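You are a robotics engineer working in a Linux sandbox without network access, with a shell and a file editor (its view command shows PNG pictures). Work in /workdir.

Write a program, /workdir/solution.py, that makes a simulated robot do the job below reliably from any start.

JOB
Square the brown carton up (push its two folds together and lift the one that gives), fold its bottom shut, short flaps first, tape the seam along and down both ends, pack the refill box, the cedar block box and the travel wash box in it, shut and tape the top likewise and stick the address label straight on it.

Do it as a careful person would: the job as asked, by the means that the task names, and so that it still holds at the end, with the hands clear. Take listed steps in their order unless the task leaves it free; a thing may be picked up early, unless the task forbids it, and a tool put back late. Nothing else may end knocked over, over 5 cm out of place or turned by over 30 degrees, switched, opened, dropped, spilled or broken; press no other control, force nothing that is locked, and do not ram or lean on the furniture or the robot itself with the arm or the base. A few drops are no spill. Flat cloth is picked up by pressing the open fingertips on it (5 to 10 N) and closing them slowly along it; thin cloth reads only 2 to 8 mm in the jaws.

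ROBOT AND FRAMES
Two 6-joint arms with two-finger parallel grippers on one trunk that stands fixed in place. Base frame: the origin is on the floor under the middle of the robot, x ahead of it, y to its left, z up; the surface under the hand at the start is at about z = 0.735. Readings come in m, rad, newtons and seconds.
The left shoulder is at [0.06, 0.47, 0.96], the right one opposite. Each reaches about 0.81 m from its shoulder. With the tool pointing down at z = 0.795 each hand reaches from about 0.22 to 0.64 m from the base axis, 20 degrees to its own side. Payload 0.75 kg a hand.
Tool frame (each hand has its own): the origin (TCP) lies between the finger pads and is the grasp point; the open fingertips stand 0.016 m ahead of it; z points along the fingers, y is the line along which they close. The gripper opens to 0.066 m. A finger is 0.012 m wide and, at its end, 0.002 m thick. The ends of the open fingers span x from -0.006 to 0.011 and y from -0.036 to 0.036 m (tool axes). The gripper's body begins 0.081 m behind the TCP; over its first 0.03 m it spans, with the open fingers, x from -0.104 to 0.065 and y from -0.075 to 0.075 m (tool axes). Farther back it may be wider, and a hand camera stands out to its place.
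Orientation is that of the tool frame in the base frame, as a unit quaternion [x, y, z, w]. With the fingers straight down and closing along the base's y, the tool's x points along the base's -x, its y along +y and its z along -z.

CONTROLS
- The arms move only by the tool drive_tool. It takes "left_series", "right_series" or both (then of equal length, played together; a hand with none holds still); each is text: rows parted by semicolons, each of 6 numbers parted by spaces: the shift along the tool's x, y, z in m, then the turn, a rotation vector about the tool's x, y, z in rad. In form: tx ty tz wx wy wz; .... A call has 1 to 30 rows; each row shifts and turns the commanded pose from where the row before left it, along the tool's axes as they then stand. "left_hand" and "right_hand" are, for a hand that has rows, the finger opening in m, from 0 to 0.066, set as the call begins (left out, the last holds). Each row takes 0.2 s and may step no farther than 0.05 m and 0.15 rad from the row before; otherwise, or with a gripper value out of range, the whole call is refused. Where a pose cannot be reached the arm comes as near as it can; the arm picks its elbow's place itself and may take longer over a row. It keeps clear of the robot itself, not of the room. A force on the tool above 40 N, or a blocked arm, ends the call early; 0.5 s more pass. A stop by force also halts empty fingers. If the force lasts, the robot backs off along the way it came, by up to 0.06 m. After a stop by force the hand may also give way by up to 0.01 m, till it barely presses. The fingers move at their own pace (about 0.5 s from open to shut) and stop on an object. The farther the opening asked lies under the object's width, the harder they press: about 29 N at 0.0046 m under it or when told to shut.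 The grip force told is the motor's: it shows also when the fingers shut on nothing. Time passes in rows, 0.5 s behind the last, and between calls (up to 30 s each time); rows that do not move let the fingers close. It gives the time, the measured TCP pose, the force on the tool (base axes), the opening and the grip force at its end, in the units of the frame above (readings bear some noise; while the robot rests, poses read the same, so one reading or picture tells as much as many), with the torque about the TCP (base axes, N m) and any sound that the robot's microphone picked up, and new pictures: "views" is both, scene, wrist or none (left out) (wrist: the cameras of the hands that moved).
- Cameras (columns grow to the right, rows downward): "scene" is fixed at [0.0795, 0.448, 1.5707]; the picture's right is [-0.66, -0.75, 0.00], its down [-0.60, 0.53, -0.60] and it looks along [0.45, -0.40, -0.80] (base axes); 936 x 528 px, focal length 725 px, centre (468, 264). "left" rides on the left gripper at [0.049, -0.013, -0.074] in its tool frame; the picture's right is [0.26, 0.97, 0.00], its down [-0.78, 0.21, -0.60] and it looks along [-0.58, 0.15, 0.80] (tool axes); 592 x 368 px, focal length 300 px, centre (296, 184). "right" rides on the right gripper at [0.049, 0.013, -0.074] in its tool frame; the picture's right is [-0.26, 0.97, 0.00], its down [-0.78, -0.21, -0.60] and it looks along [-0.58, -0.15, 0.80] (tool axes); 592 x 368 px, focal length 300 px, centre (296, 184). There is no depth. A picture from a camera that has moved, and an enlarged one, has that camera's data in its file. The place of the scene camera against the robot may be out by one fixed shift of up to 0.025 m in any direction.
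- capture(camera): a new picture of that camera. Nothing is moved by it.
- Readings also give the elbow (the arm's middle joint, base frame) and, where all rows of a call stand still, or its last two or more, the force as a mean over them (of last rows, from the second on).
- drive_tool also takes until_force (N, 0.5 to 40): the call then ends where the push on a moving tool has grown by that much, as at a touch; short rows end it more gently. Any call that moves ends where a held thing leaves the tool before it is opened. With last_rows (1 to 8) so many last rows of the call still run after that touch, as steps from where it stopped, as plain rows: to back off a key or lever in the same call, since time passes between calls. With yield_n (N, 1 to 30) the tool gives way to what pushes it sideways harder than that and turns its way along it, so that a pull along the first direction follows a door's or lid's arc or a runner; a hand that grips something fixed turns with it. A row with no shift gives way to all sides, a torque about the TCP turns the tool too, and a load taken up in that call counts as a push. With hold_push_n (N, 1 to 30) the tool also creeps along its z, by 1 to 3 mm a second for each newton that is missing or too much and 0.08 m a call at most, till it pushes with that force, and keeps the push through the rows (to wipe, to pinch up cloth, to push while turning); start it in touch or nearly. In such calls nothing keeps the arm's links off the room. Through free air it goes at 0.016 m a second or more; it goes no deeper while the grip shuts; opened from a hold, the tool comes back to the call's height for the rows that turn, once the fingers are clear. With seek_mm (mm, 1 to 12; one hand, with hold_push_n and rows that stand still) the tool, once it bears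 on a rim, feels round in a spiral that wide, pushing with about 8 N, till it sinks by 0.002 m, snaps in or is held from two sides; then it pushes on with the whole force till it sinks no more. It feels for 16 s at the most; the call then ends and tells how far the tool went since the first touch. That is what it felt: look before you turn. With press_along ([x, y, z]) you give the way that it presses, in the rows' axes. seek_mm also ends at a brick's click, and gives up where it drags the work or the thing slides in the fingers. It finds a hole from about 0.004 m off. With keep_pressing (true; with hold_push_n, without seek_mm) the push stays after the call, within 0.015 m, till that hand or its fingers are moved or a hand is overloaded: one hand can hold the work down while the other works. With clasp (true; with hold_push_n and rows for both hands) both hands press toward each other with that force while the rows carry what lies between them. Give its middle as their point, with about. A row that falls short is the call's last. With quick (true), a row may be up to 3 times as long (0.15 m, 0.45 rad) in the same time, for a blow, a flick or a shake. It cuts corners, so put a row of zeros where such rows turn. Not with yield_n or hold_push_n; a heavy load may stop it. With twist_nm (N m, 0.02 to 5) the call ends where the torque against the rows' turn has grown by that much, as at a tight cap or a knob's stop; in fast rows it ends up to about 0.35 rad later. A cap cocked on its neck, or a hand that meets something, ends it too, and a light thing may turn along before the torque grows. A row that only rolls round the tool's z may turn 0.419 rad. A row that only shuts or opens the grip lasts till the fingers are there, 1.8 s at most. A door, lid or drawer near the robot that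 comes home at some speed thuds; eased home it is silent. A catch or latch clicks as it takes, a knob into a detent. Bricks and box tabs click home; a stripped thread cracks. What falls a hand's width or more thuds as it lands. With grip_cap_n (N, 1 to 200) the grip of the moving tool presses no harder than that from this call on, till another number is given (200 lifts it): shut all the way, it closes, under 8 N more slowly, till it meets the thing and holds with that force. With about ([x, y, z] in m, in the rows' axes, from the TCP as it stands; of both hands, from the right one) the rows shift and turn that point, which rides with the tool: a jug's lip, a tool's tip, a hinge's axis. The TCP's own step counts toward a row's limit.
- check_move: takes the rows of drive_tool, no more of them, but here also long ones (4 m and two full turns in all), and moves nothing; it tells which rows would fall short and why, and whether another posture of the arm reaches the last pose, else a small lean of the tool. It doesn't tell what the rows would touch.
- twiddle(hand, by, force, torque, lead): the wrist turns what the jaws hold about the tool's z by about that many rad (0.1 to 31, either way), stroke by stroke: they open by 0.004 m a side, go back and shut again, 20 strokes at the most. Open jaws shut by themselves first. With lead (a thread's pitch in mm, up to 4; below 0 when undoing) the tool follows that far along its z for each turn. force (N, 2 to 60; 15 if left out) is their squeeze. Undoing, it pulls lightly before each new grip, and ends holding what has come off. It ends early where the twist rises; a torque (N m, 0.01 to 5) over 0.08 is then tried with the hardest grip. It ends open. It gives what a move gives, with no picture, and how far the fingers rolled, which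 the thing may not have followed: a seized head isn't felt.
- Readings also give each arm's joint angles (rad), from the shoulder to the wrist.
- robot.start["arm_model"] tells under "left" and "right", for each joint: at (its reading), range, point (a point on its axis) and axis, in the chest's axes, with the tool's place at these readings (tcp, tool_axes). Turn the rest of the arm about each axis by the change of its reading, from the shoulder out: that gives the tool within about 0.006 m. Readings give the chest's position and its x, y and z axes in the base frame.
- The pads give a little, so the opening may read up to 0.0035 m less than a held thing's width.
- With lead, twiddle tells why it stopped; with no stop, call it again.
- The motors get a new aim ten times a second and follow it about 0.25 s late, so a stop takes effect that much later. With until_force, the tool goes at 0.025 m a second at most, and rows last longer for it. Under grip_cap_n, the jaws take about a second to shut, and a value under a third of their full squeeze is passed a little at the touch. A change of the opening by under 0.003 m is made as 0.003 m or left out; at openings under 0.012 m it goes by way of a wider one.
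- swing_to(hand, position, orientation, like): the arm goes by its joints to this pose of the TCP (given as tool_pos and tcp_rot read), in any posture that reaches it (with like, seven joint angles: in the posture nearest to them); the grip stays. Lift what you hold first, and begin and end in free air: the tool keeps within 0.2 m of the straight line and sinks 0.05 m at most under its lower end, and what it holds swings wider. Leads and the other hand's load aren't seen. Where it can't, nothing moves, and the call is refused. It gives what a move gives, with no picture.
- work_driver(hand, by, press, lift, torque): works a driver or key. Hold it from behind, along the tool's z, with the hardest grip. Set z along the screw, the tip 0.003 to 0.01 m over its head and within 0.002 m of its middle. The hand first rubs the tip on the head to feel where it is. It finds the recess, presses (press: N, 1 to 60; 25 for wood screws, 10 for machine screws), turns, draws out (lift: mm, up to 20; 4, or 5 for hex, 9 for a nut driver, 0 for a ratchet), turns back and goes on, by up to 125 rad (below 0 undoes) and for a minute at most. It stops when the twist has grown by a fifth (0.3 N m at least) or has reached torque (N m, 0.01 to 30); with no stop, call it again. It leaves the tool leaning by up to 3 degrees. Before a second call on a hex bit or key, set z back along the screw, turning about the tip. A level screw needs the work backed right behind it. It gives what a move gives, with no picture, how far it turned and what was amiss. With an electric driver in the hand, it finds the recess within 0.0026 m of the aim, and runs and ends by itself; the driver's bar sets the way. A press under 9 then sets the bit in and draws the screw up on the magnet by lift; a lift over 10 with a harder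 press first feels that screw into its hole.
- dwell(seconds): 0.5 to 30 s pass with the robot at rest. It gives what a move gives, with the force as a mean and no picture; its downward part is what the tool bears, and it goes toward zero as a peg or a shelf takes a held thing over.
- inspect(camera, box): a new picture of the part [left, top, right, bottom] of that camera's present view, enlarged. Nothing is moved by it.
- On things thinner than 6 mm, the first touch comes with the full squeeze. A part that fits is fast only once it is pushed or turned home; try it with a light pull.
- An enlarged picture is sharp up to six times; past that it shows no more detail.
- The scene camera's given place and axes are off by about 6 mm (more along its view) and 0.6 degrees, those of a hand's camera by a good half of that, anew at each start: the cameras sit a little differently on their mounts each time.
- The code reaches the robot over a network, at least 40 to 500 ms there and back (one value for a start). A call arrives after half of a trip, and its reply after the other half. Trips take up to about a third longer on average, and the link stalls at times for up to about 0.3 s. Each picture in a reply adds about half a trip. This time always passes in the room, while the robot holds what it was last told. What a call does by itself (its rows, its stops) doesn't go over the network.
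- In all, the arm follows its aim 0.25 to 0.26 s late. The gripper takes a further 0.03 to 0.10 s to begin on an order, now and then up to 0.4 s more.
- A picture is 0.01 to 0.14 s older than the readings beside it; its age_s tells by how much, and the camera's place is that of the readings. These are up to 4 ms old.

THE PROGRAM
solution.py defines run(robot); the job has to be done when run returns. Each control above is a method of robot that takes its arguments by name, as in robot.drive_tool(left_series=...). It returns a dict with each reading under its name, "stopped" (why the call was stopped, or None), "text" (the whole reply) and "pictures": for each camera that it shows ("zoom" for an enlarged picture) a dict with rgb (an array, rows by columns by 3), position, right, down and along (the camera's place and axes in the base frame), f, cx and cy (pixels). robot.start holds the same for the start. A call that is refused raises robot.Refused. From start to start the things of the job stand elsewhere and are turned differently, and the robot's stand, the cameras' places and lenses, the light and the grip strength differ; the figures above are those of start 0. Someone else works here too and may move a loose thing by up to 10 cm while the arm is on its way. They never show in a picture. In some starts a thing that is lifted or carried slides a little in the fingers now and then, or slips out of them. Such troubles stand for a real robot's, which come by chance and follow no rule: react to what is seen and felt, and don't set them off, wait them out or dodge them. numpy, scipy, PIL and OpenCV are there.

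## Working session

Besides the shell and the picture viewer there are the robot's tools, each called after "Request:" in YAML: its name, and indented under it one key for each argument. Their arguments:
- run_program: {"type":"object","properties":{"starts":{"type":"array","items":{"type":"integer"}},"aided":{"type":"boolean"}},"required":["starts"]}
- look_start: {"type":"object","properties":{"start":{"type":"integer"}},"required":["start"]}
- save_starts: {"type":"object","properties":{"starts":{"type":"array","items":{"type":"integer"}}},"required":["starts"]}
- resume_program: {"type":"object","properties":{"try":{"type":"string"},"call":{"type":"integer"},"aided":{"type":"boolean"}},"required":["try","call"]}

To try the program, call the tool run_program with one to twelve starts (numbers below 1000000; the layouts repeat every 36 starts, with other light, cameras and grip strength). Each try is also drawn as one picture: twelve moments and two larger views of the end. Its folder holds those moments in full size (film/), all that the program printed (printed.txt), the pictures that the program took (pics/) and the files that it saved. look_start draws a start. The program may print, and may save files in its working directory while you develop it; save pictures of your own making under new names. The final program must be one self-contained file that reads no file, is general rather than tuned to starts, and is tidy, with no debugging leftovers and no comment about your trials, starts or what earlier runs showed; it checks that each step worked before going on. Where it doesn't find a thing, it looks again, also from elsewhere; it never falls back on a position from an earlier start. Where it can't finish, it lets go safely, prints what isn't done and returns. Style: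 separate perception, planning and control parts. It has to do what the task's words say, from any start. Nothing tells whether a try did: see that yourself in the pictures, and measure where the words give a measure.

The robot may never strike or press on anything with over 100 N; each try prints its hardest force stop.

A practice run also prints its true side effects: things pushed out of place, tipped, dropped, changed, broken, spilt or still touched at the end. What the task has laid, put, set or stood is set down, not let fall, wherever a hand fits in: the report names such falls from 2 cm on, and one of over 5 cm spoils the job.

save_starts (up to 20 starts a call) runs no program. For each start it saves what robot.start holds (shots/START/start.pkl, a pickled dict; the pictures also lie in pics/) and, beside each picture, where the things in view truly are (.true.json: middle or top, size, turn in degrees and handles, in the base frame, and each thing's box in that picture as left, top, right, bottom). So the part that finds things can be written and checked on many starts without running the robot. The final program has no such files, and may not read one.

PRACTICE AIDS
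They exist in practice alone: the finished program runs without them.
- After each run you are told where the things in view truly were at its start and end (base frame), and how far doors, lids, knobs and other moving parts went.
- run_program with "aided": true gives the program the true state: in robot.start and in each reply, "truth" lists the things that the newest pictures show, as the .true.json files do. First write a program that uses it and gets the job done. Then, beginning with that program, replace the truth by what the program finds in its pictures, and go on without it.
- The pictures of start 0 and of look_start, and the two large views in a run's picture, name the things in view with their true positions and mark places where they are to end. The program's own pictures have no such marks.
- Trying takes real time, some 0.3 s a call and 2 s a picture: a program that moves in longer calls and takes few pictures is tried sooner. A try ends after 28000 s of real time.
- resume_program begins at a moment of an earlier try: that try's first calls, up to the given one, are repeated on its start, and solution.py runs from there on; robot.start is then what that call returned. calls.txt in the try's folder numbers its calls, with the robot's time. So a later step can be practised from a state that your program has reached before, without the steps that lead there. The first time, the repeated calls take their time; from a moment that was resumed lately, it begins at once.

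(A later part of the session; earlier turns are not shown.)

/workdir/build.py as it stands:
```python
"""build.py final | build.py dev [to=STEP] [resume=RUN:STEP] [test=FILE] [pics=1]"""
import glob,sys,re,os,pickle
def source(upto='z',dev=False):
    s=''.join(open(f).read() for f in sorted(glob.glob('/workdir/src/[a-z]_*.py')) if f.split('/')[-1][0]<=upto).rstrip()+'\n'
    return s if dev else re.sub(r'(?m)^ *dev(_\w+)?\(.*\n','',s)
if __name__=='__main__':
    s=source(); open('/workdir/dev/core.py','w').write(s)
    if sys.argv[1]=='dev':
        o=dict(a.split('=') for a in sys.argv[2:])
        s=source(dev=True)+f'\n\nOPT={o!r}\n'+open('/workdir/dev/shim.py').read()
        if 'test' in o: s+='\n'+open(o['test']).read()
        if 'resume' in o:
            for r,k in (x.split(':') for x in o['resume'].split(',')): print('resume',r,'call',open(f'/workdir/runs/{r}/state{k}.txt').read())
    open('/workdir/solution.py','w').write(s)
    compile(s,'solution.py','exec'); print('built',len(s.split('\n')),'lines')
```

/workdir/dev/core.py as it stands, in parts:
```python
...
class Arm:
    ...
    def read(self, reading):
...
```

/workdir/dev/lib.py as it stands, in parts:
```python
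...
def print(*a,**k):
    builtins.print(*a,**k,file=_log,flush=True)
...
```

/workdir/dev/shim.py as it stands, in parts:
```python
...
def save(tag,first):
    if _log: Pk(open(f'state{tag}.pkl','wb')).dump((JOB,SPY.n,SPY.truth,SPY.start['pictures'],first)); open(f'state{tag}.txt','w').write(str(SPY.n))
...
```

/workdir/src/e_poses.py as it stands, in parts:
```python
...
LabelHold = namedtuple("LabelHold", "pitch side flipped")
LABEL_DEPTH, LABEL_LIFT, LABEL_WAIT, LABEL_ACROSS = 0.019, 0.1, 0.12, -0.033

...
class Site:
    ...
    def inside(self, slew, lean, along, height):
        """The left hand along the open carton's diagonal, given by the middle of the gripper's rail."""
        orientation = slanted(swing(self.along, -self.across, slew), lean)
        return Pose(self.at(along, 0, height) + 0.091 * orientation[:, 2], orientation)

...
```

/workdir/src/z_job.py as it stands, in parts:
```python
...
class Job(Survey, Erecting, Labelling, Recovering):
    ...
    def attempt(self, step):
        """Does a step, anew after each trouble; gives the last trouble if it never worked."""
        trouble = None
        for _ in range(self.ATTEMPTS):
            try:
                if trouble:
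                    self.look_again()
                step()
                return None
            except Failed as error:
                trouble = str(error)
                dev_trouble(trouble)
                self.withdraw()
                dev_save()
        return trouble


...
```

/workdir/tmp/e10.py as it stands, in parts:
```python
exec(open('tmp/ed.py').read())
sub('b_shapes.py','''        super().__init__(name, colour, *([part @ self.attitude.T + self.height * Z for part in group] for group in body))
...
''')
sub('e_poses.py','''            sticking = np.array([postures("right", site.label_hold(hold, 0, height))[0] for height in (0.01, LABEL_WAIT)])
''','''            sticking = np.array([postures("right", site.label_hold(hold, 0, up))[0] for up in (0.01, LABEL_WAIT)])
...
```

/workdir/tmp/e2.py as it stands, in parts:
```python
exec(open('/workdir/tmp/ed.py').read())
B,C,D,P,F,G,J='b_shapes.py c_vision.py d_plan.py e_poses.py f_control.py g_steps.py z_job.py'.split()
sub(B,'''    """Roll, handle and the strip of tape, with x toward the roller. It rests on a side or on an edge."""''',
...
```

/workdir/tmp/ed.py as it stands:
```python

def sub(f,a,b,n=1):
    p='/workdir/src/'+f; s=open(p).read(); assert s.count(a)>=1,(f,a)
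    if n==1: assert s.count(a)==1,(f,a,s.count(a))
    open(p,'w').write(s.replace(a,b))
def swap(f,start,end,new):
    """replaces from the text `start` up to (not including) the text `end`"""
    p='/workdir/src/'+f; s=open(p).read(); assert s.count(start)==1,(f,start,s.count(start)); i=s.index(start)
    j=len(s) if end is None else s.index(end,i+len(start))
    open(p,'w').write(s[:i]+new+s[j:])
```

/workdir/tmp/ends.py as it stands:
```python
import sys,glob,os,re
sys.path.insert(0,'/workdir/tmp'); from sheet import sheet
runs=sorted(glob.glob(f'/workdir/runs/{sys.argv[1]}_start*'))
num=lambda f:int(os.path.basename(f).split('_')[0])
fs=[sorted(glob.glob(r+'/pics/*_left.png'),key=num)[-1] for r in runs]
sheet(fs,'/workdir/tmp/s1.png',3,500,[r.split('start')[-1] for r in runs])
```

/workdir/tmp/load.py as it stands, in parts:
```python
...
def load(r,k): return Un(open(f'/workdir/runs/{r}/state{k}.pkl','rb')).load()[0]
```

View /workdir/tmp/s1.png

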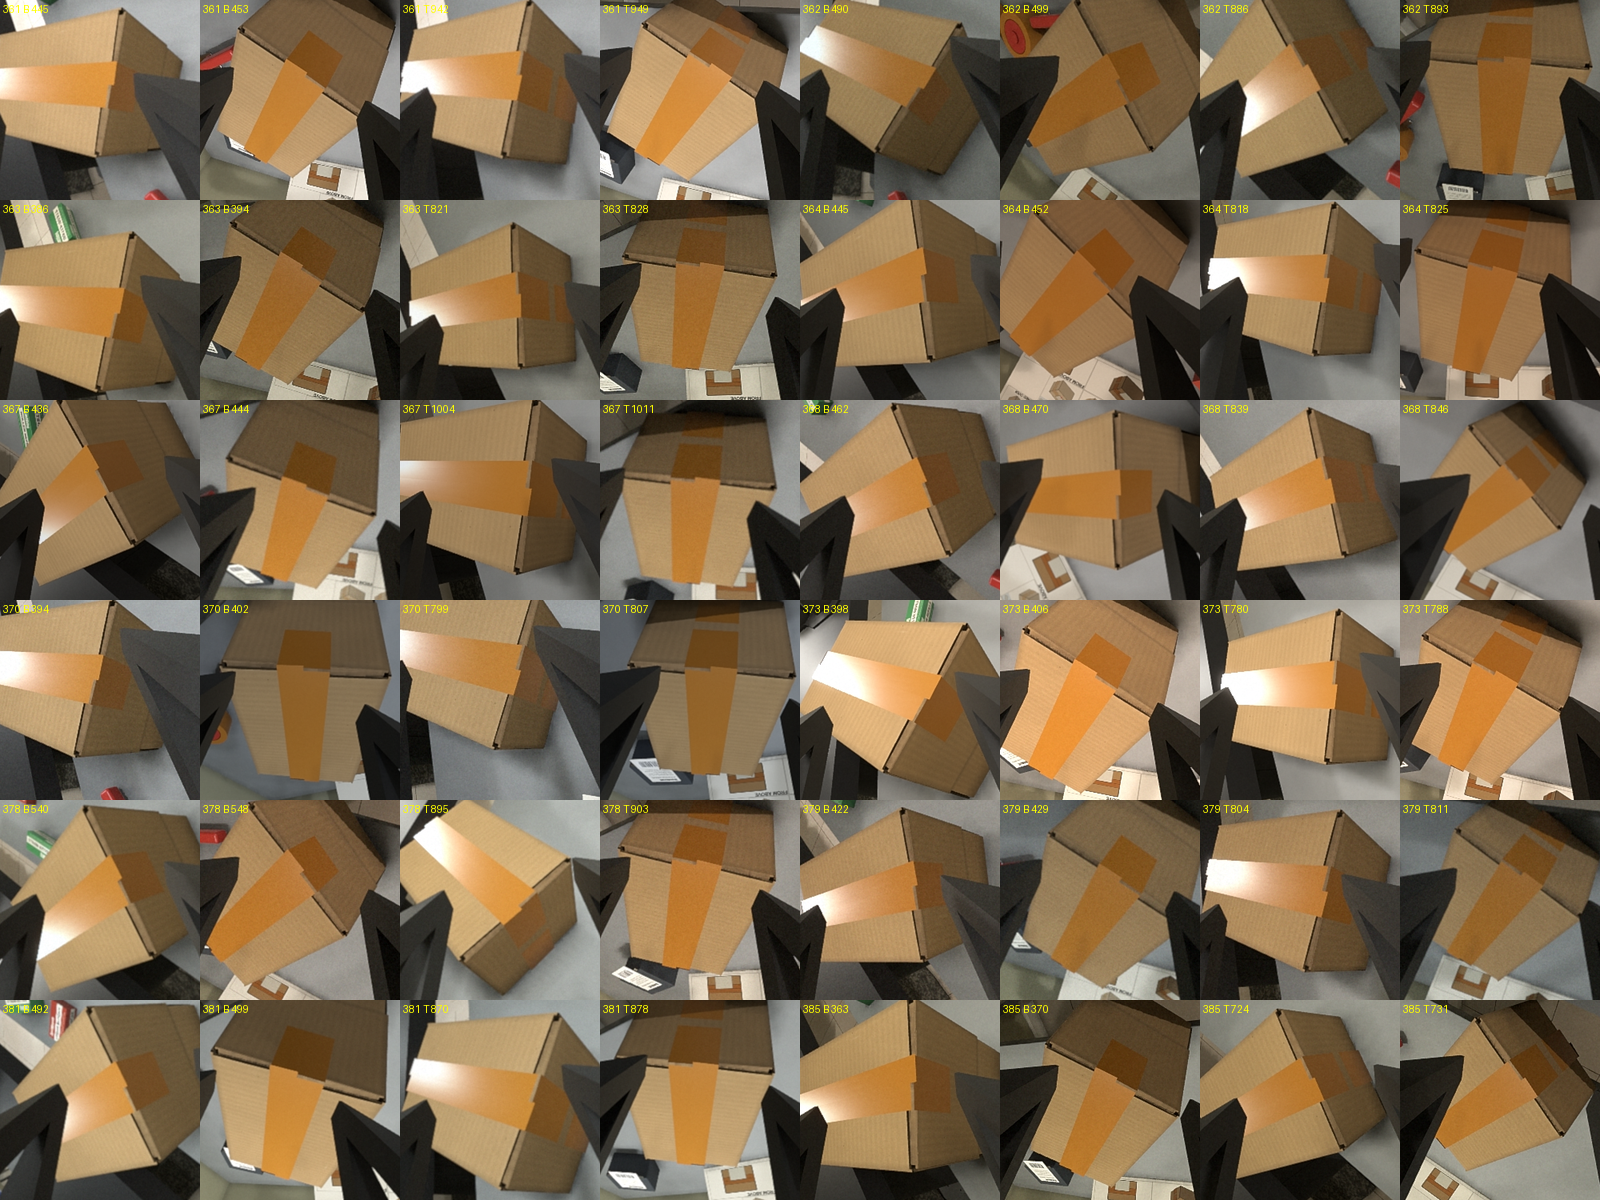

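```bash
cd /workdir && cat > tmp/inside.py <<'E'
import sys,glob,os,re,json,numpy as np
from PIL import Image,ImageDraw
runs=sorted(glob.glob(f'/workdir/runs/{sys.argv[1]}_start*'))
num=lambda f:int(os.path.basename(f).split('_')[0])
ims=[]
for r in runs:
    hits=[]
    for f in sorted(glob.glob(r+'/pics/*_left.json'),key=num):
        j=json.load(open(f)); j=j.get('camera',j) if isinstance(j.get('camera'),dict) else j
        m=np.array([.355,0,.80]); s=np.array(j['position'])-m; d=np.linalg.norm(s)
        if s[2]/d<0.93 or not 0.22<d<0.42: continue
        v=-s; z=v@j['along']; u=j['cx']+j['f']*(v@j['right'])/z; w=j['cy']+j['f']*(v@j['down'])/z
        im=Image.open(f[:-4]+'png').convert('RGB'); a=np.array(im.crop((int(u-70),int(w-70),int(u+70),int(w+70)))).astype(float)+8
        R,G,B=a[...,0],a[...,1],a[...,2]
        c=[((G>1.15*R)&(G>1.1*B)).sum(),((B>1.2*R)&(B>1.05*G)).sum(),((R>1.75*G)&(abs(G-B)<0.25*G)).sum()]
        hits.append((min(c)>25,num(f) if min(c)>25 else min(c),num(f),im.crop((int(u-130),int(w-130),int(u+130),int(w+130)))))
    h=max(hits,key=lambda h:h[:2]); ImageDraw.Draw(h[3]).text((3,3),f'{r[-3:]} {h[2]}',fill=(255,255,0)); ims.append(h[3])
S=Image.new('RGB',(260*6,260*((len(ims)+5)//6)))
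for i,im in enumerate(ims): S.paste(im,((i%6)*260,(i//6)*260))
S.save('/workdir/tmp/s1.png')
E
python3 tmp/inside.py 100
```

```text
(no output)
```

View /workdir/tmp/s1.png

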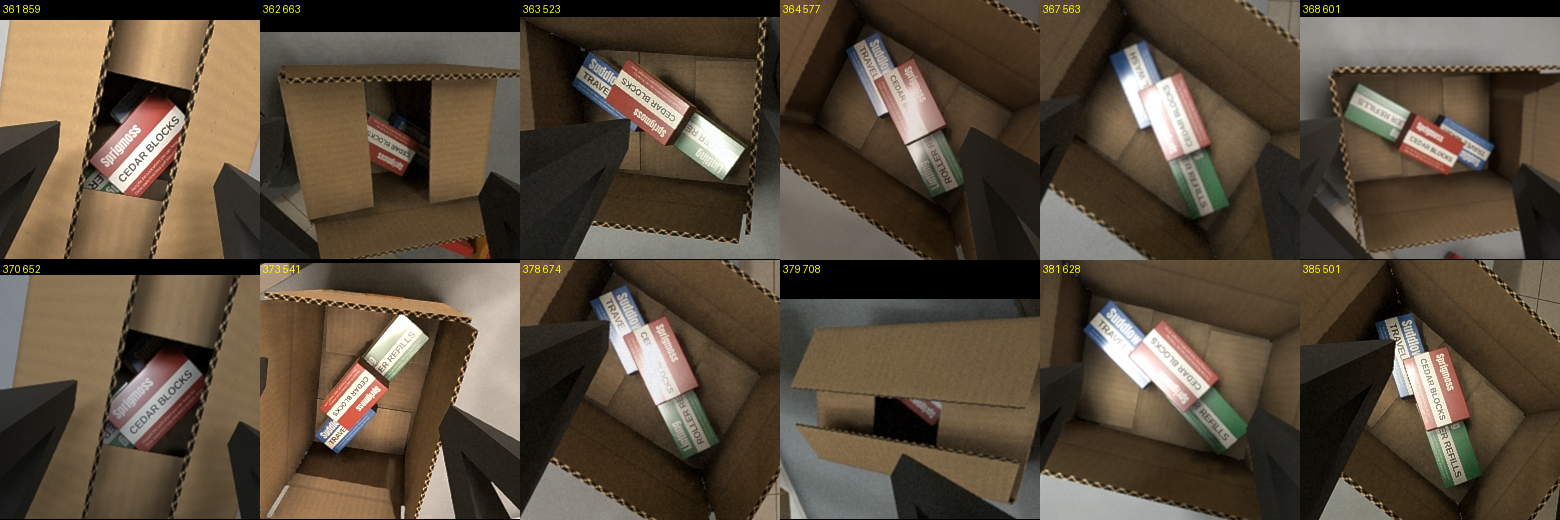

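```bash
cd /workdir && sed -i 's/hits.append((min(c)>25,num(f) if min(c)>25 else min(c),/hits.append((min(c)>25,min(c),/' tmp/inside.py && python3 tmp/inside.py 100
```

```text
(no output)
```

View /workdir/tmp/s1.png

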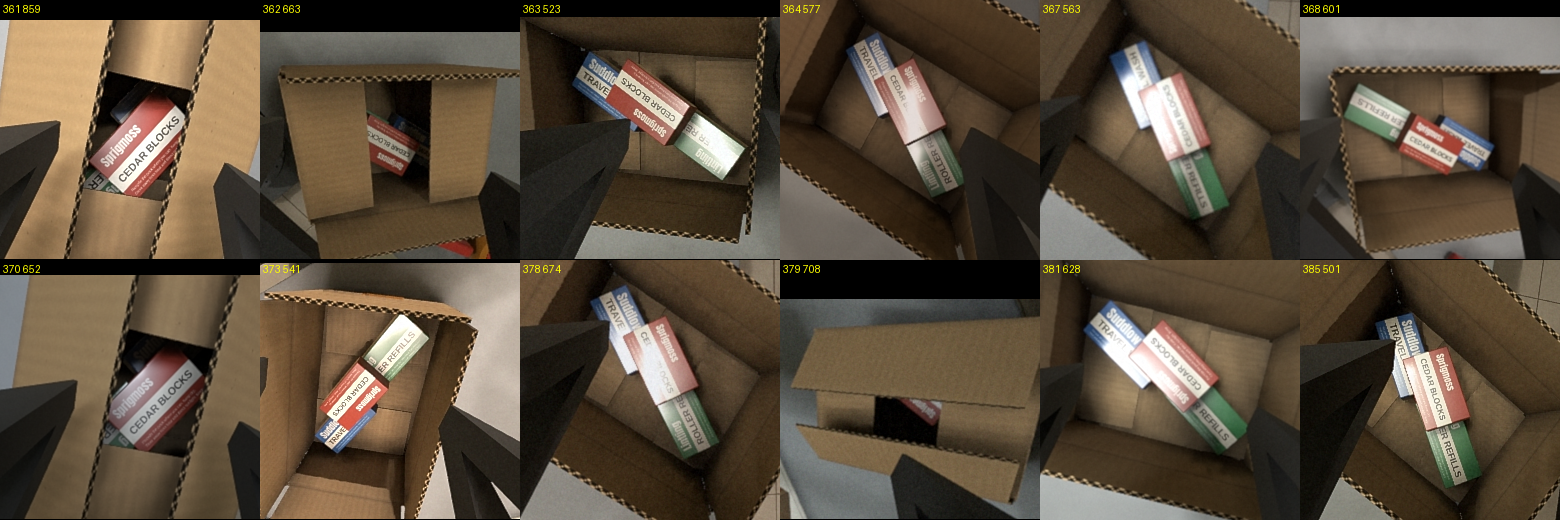

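```bash
cd /workdir && cat > tmp/inside2.py <<'E'
import sys,glob,os,json,numpy as np
from PIL import Image,ImageDraw
num=lambda f:int(os.path.basename(f).split('_')[0])
rows=[]
for a in sys.argv[2:]:
    s,lo,hi=a.split(':'); row=[]
    for f in sorted(glob.glob(f'/workdir/runs/{sys.argv[1]}_start{s}/pics/*_left.json'),key=num):
        if not int(lo)<=num(f)<=int(hi): continue
        j=json.load(open(f)); j=j.get('camera',j) if isinstance(j.get('camera'),dict) else j
        v=np.array([.355,0,.80])-j['position']; d=np.linalg.norm(v)
        if -v[2]/d<0.9: continue
        z=v@j['along']; u=j['cx']+j['f']*(v@j['right'])/z; w=j['cy']+j['f']*(v@j['down'])/z
        im=Image.open(f[:-4]+'png').convert('RGB').crop((int(u-100),int(w-100),int(u+100),int(w+100))).resize((150,150),Image.LANCZOS)
        ImageDraw.Draw(im).text((3,3),f'{s} {num(f)}',fill=(255,255,0)); row.append(im)
    rows.append(row[:11])
S=Image.new('RGB',(150*11,150*len(rows)))
for i,row in enumerate(rows):
    for k,im in enumerate(row): S.paste(im,(150*k,150*i))
S.save('/workdir/tmp/s1.png')
E
python3 tmp/inside2.py 100 361:480:760 362:530:670 370:430:640 379:460:700
```

```text
(no output)
```

View /workdir/tmp/s1.png

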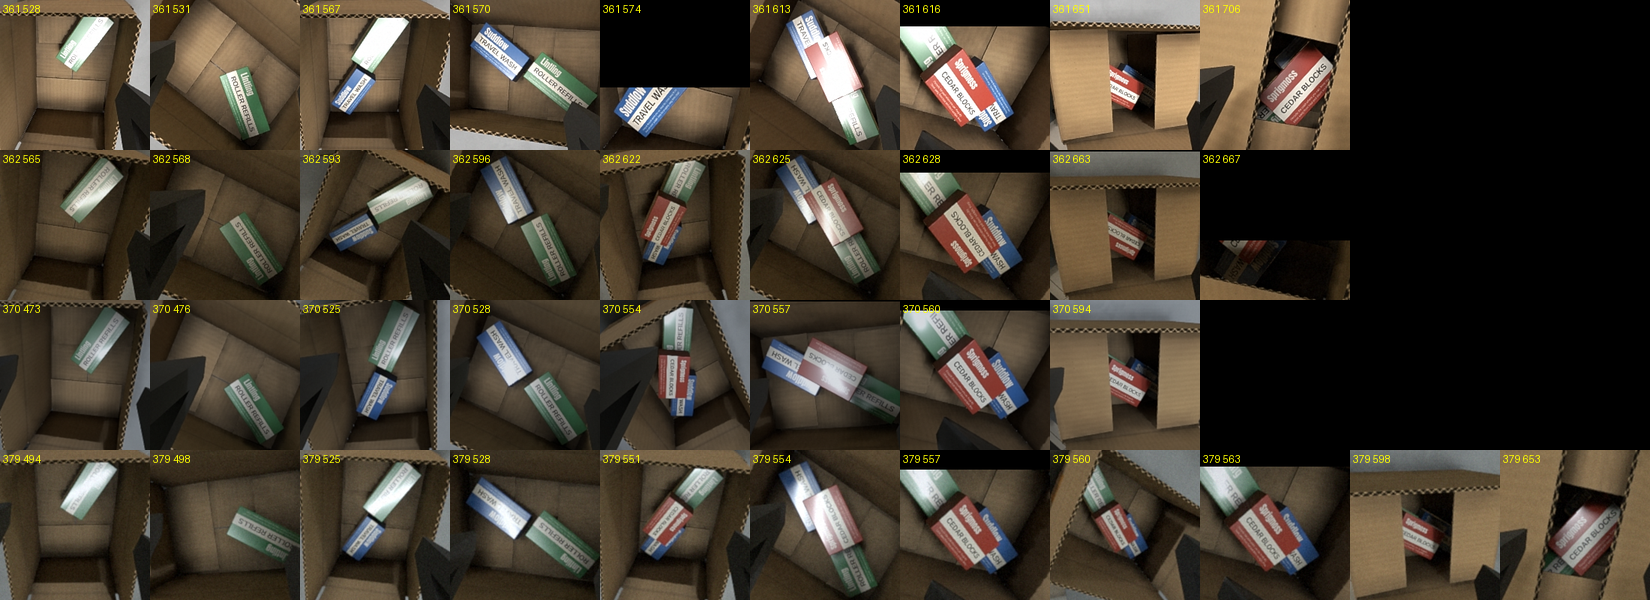

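```bash
cd /workdir && cat > tmp/e11.py <<'E'
exec(open('tmp/ed.py').read())
sub('e_poses.py','0.019, 0.1, 0.12, -0.033','0.019, 0.1, 0.12, -0.031')
sub('z_job.py','''                trouble = str(error)
''','''                trouble = str(error)
                print(f"Setback: {trouble}.")
''')
E
python3 tmp/e11.py
python3 build.py dev
```

```text
built 3143 lines
```

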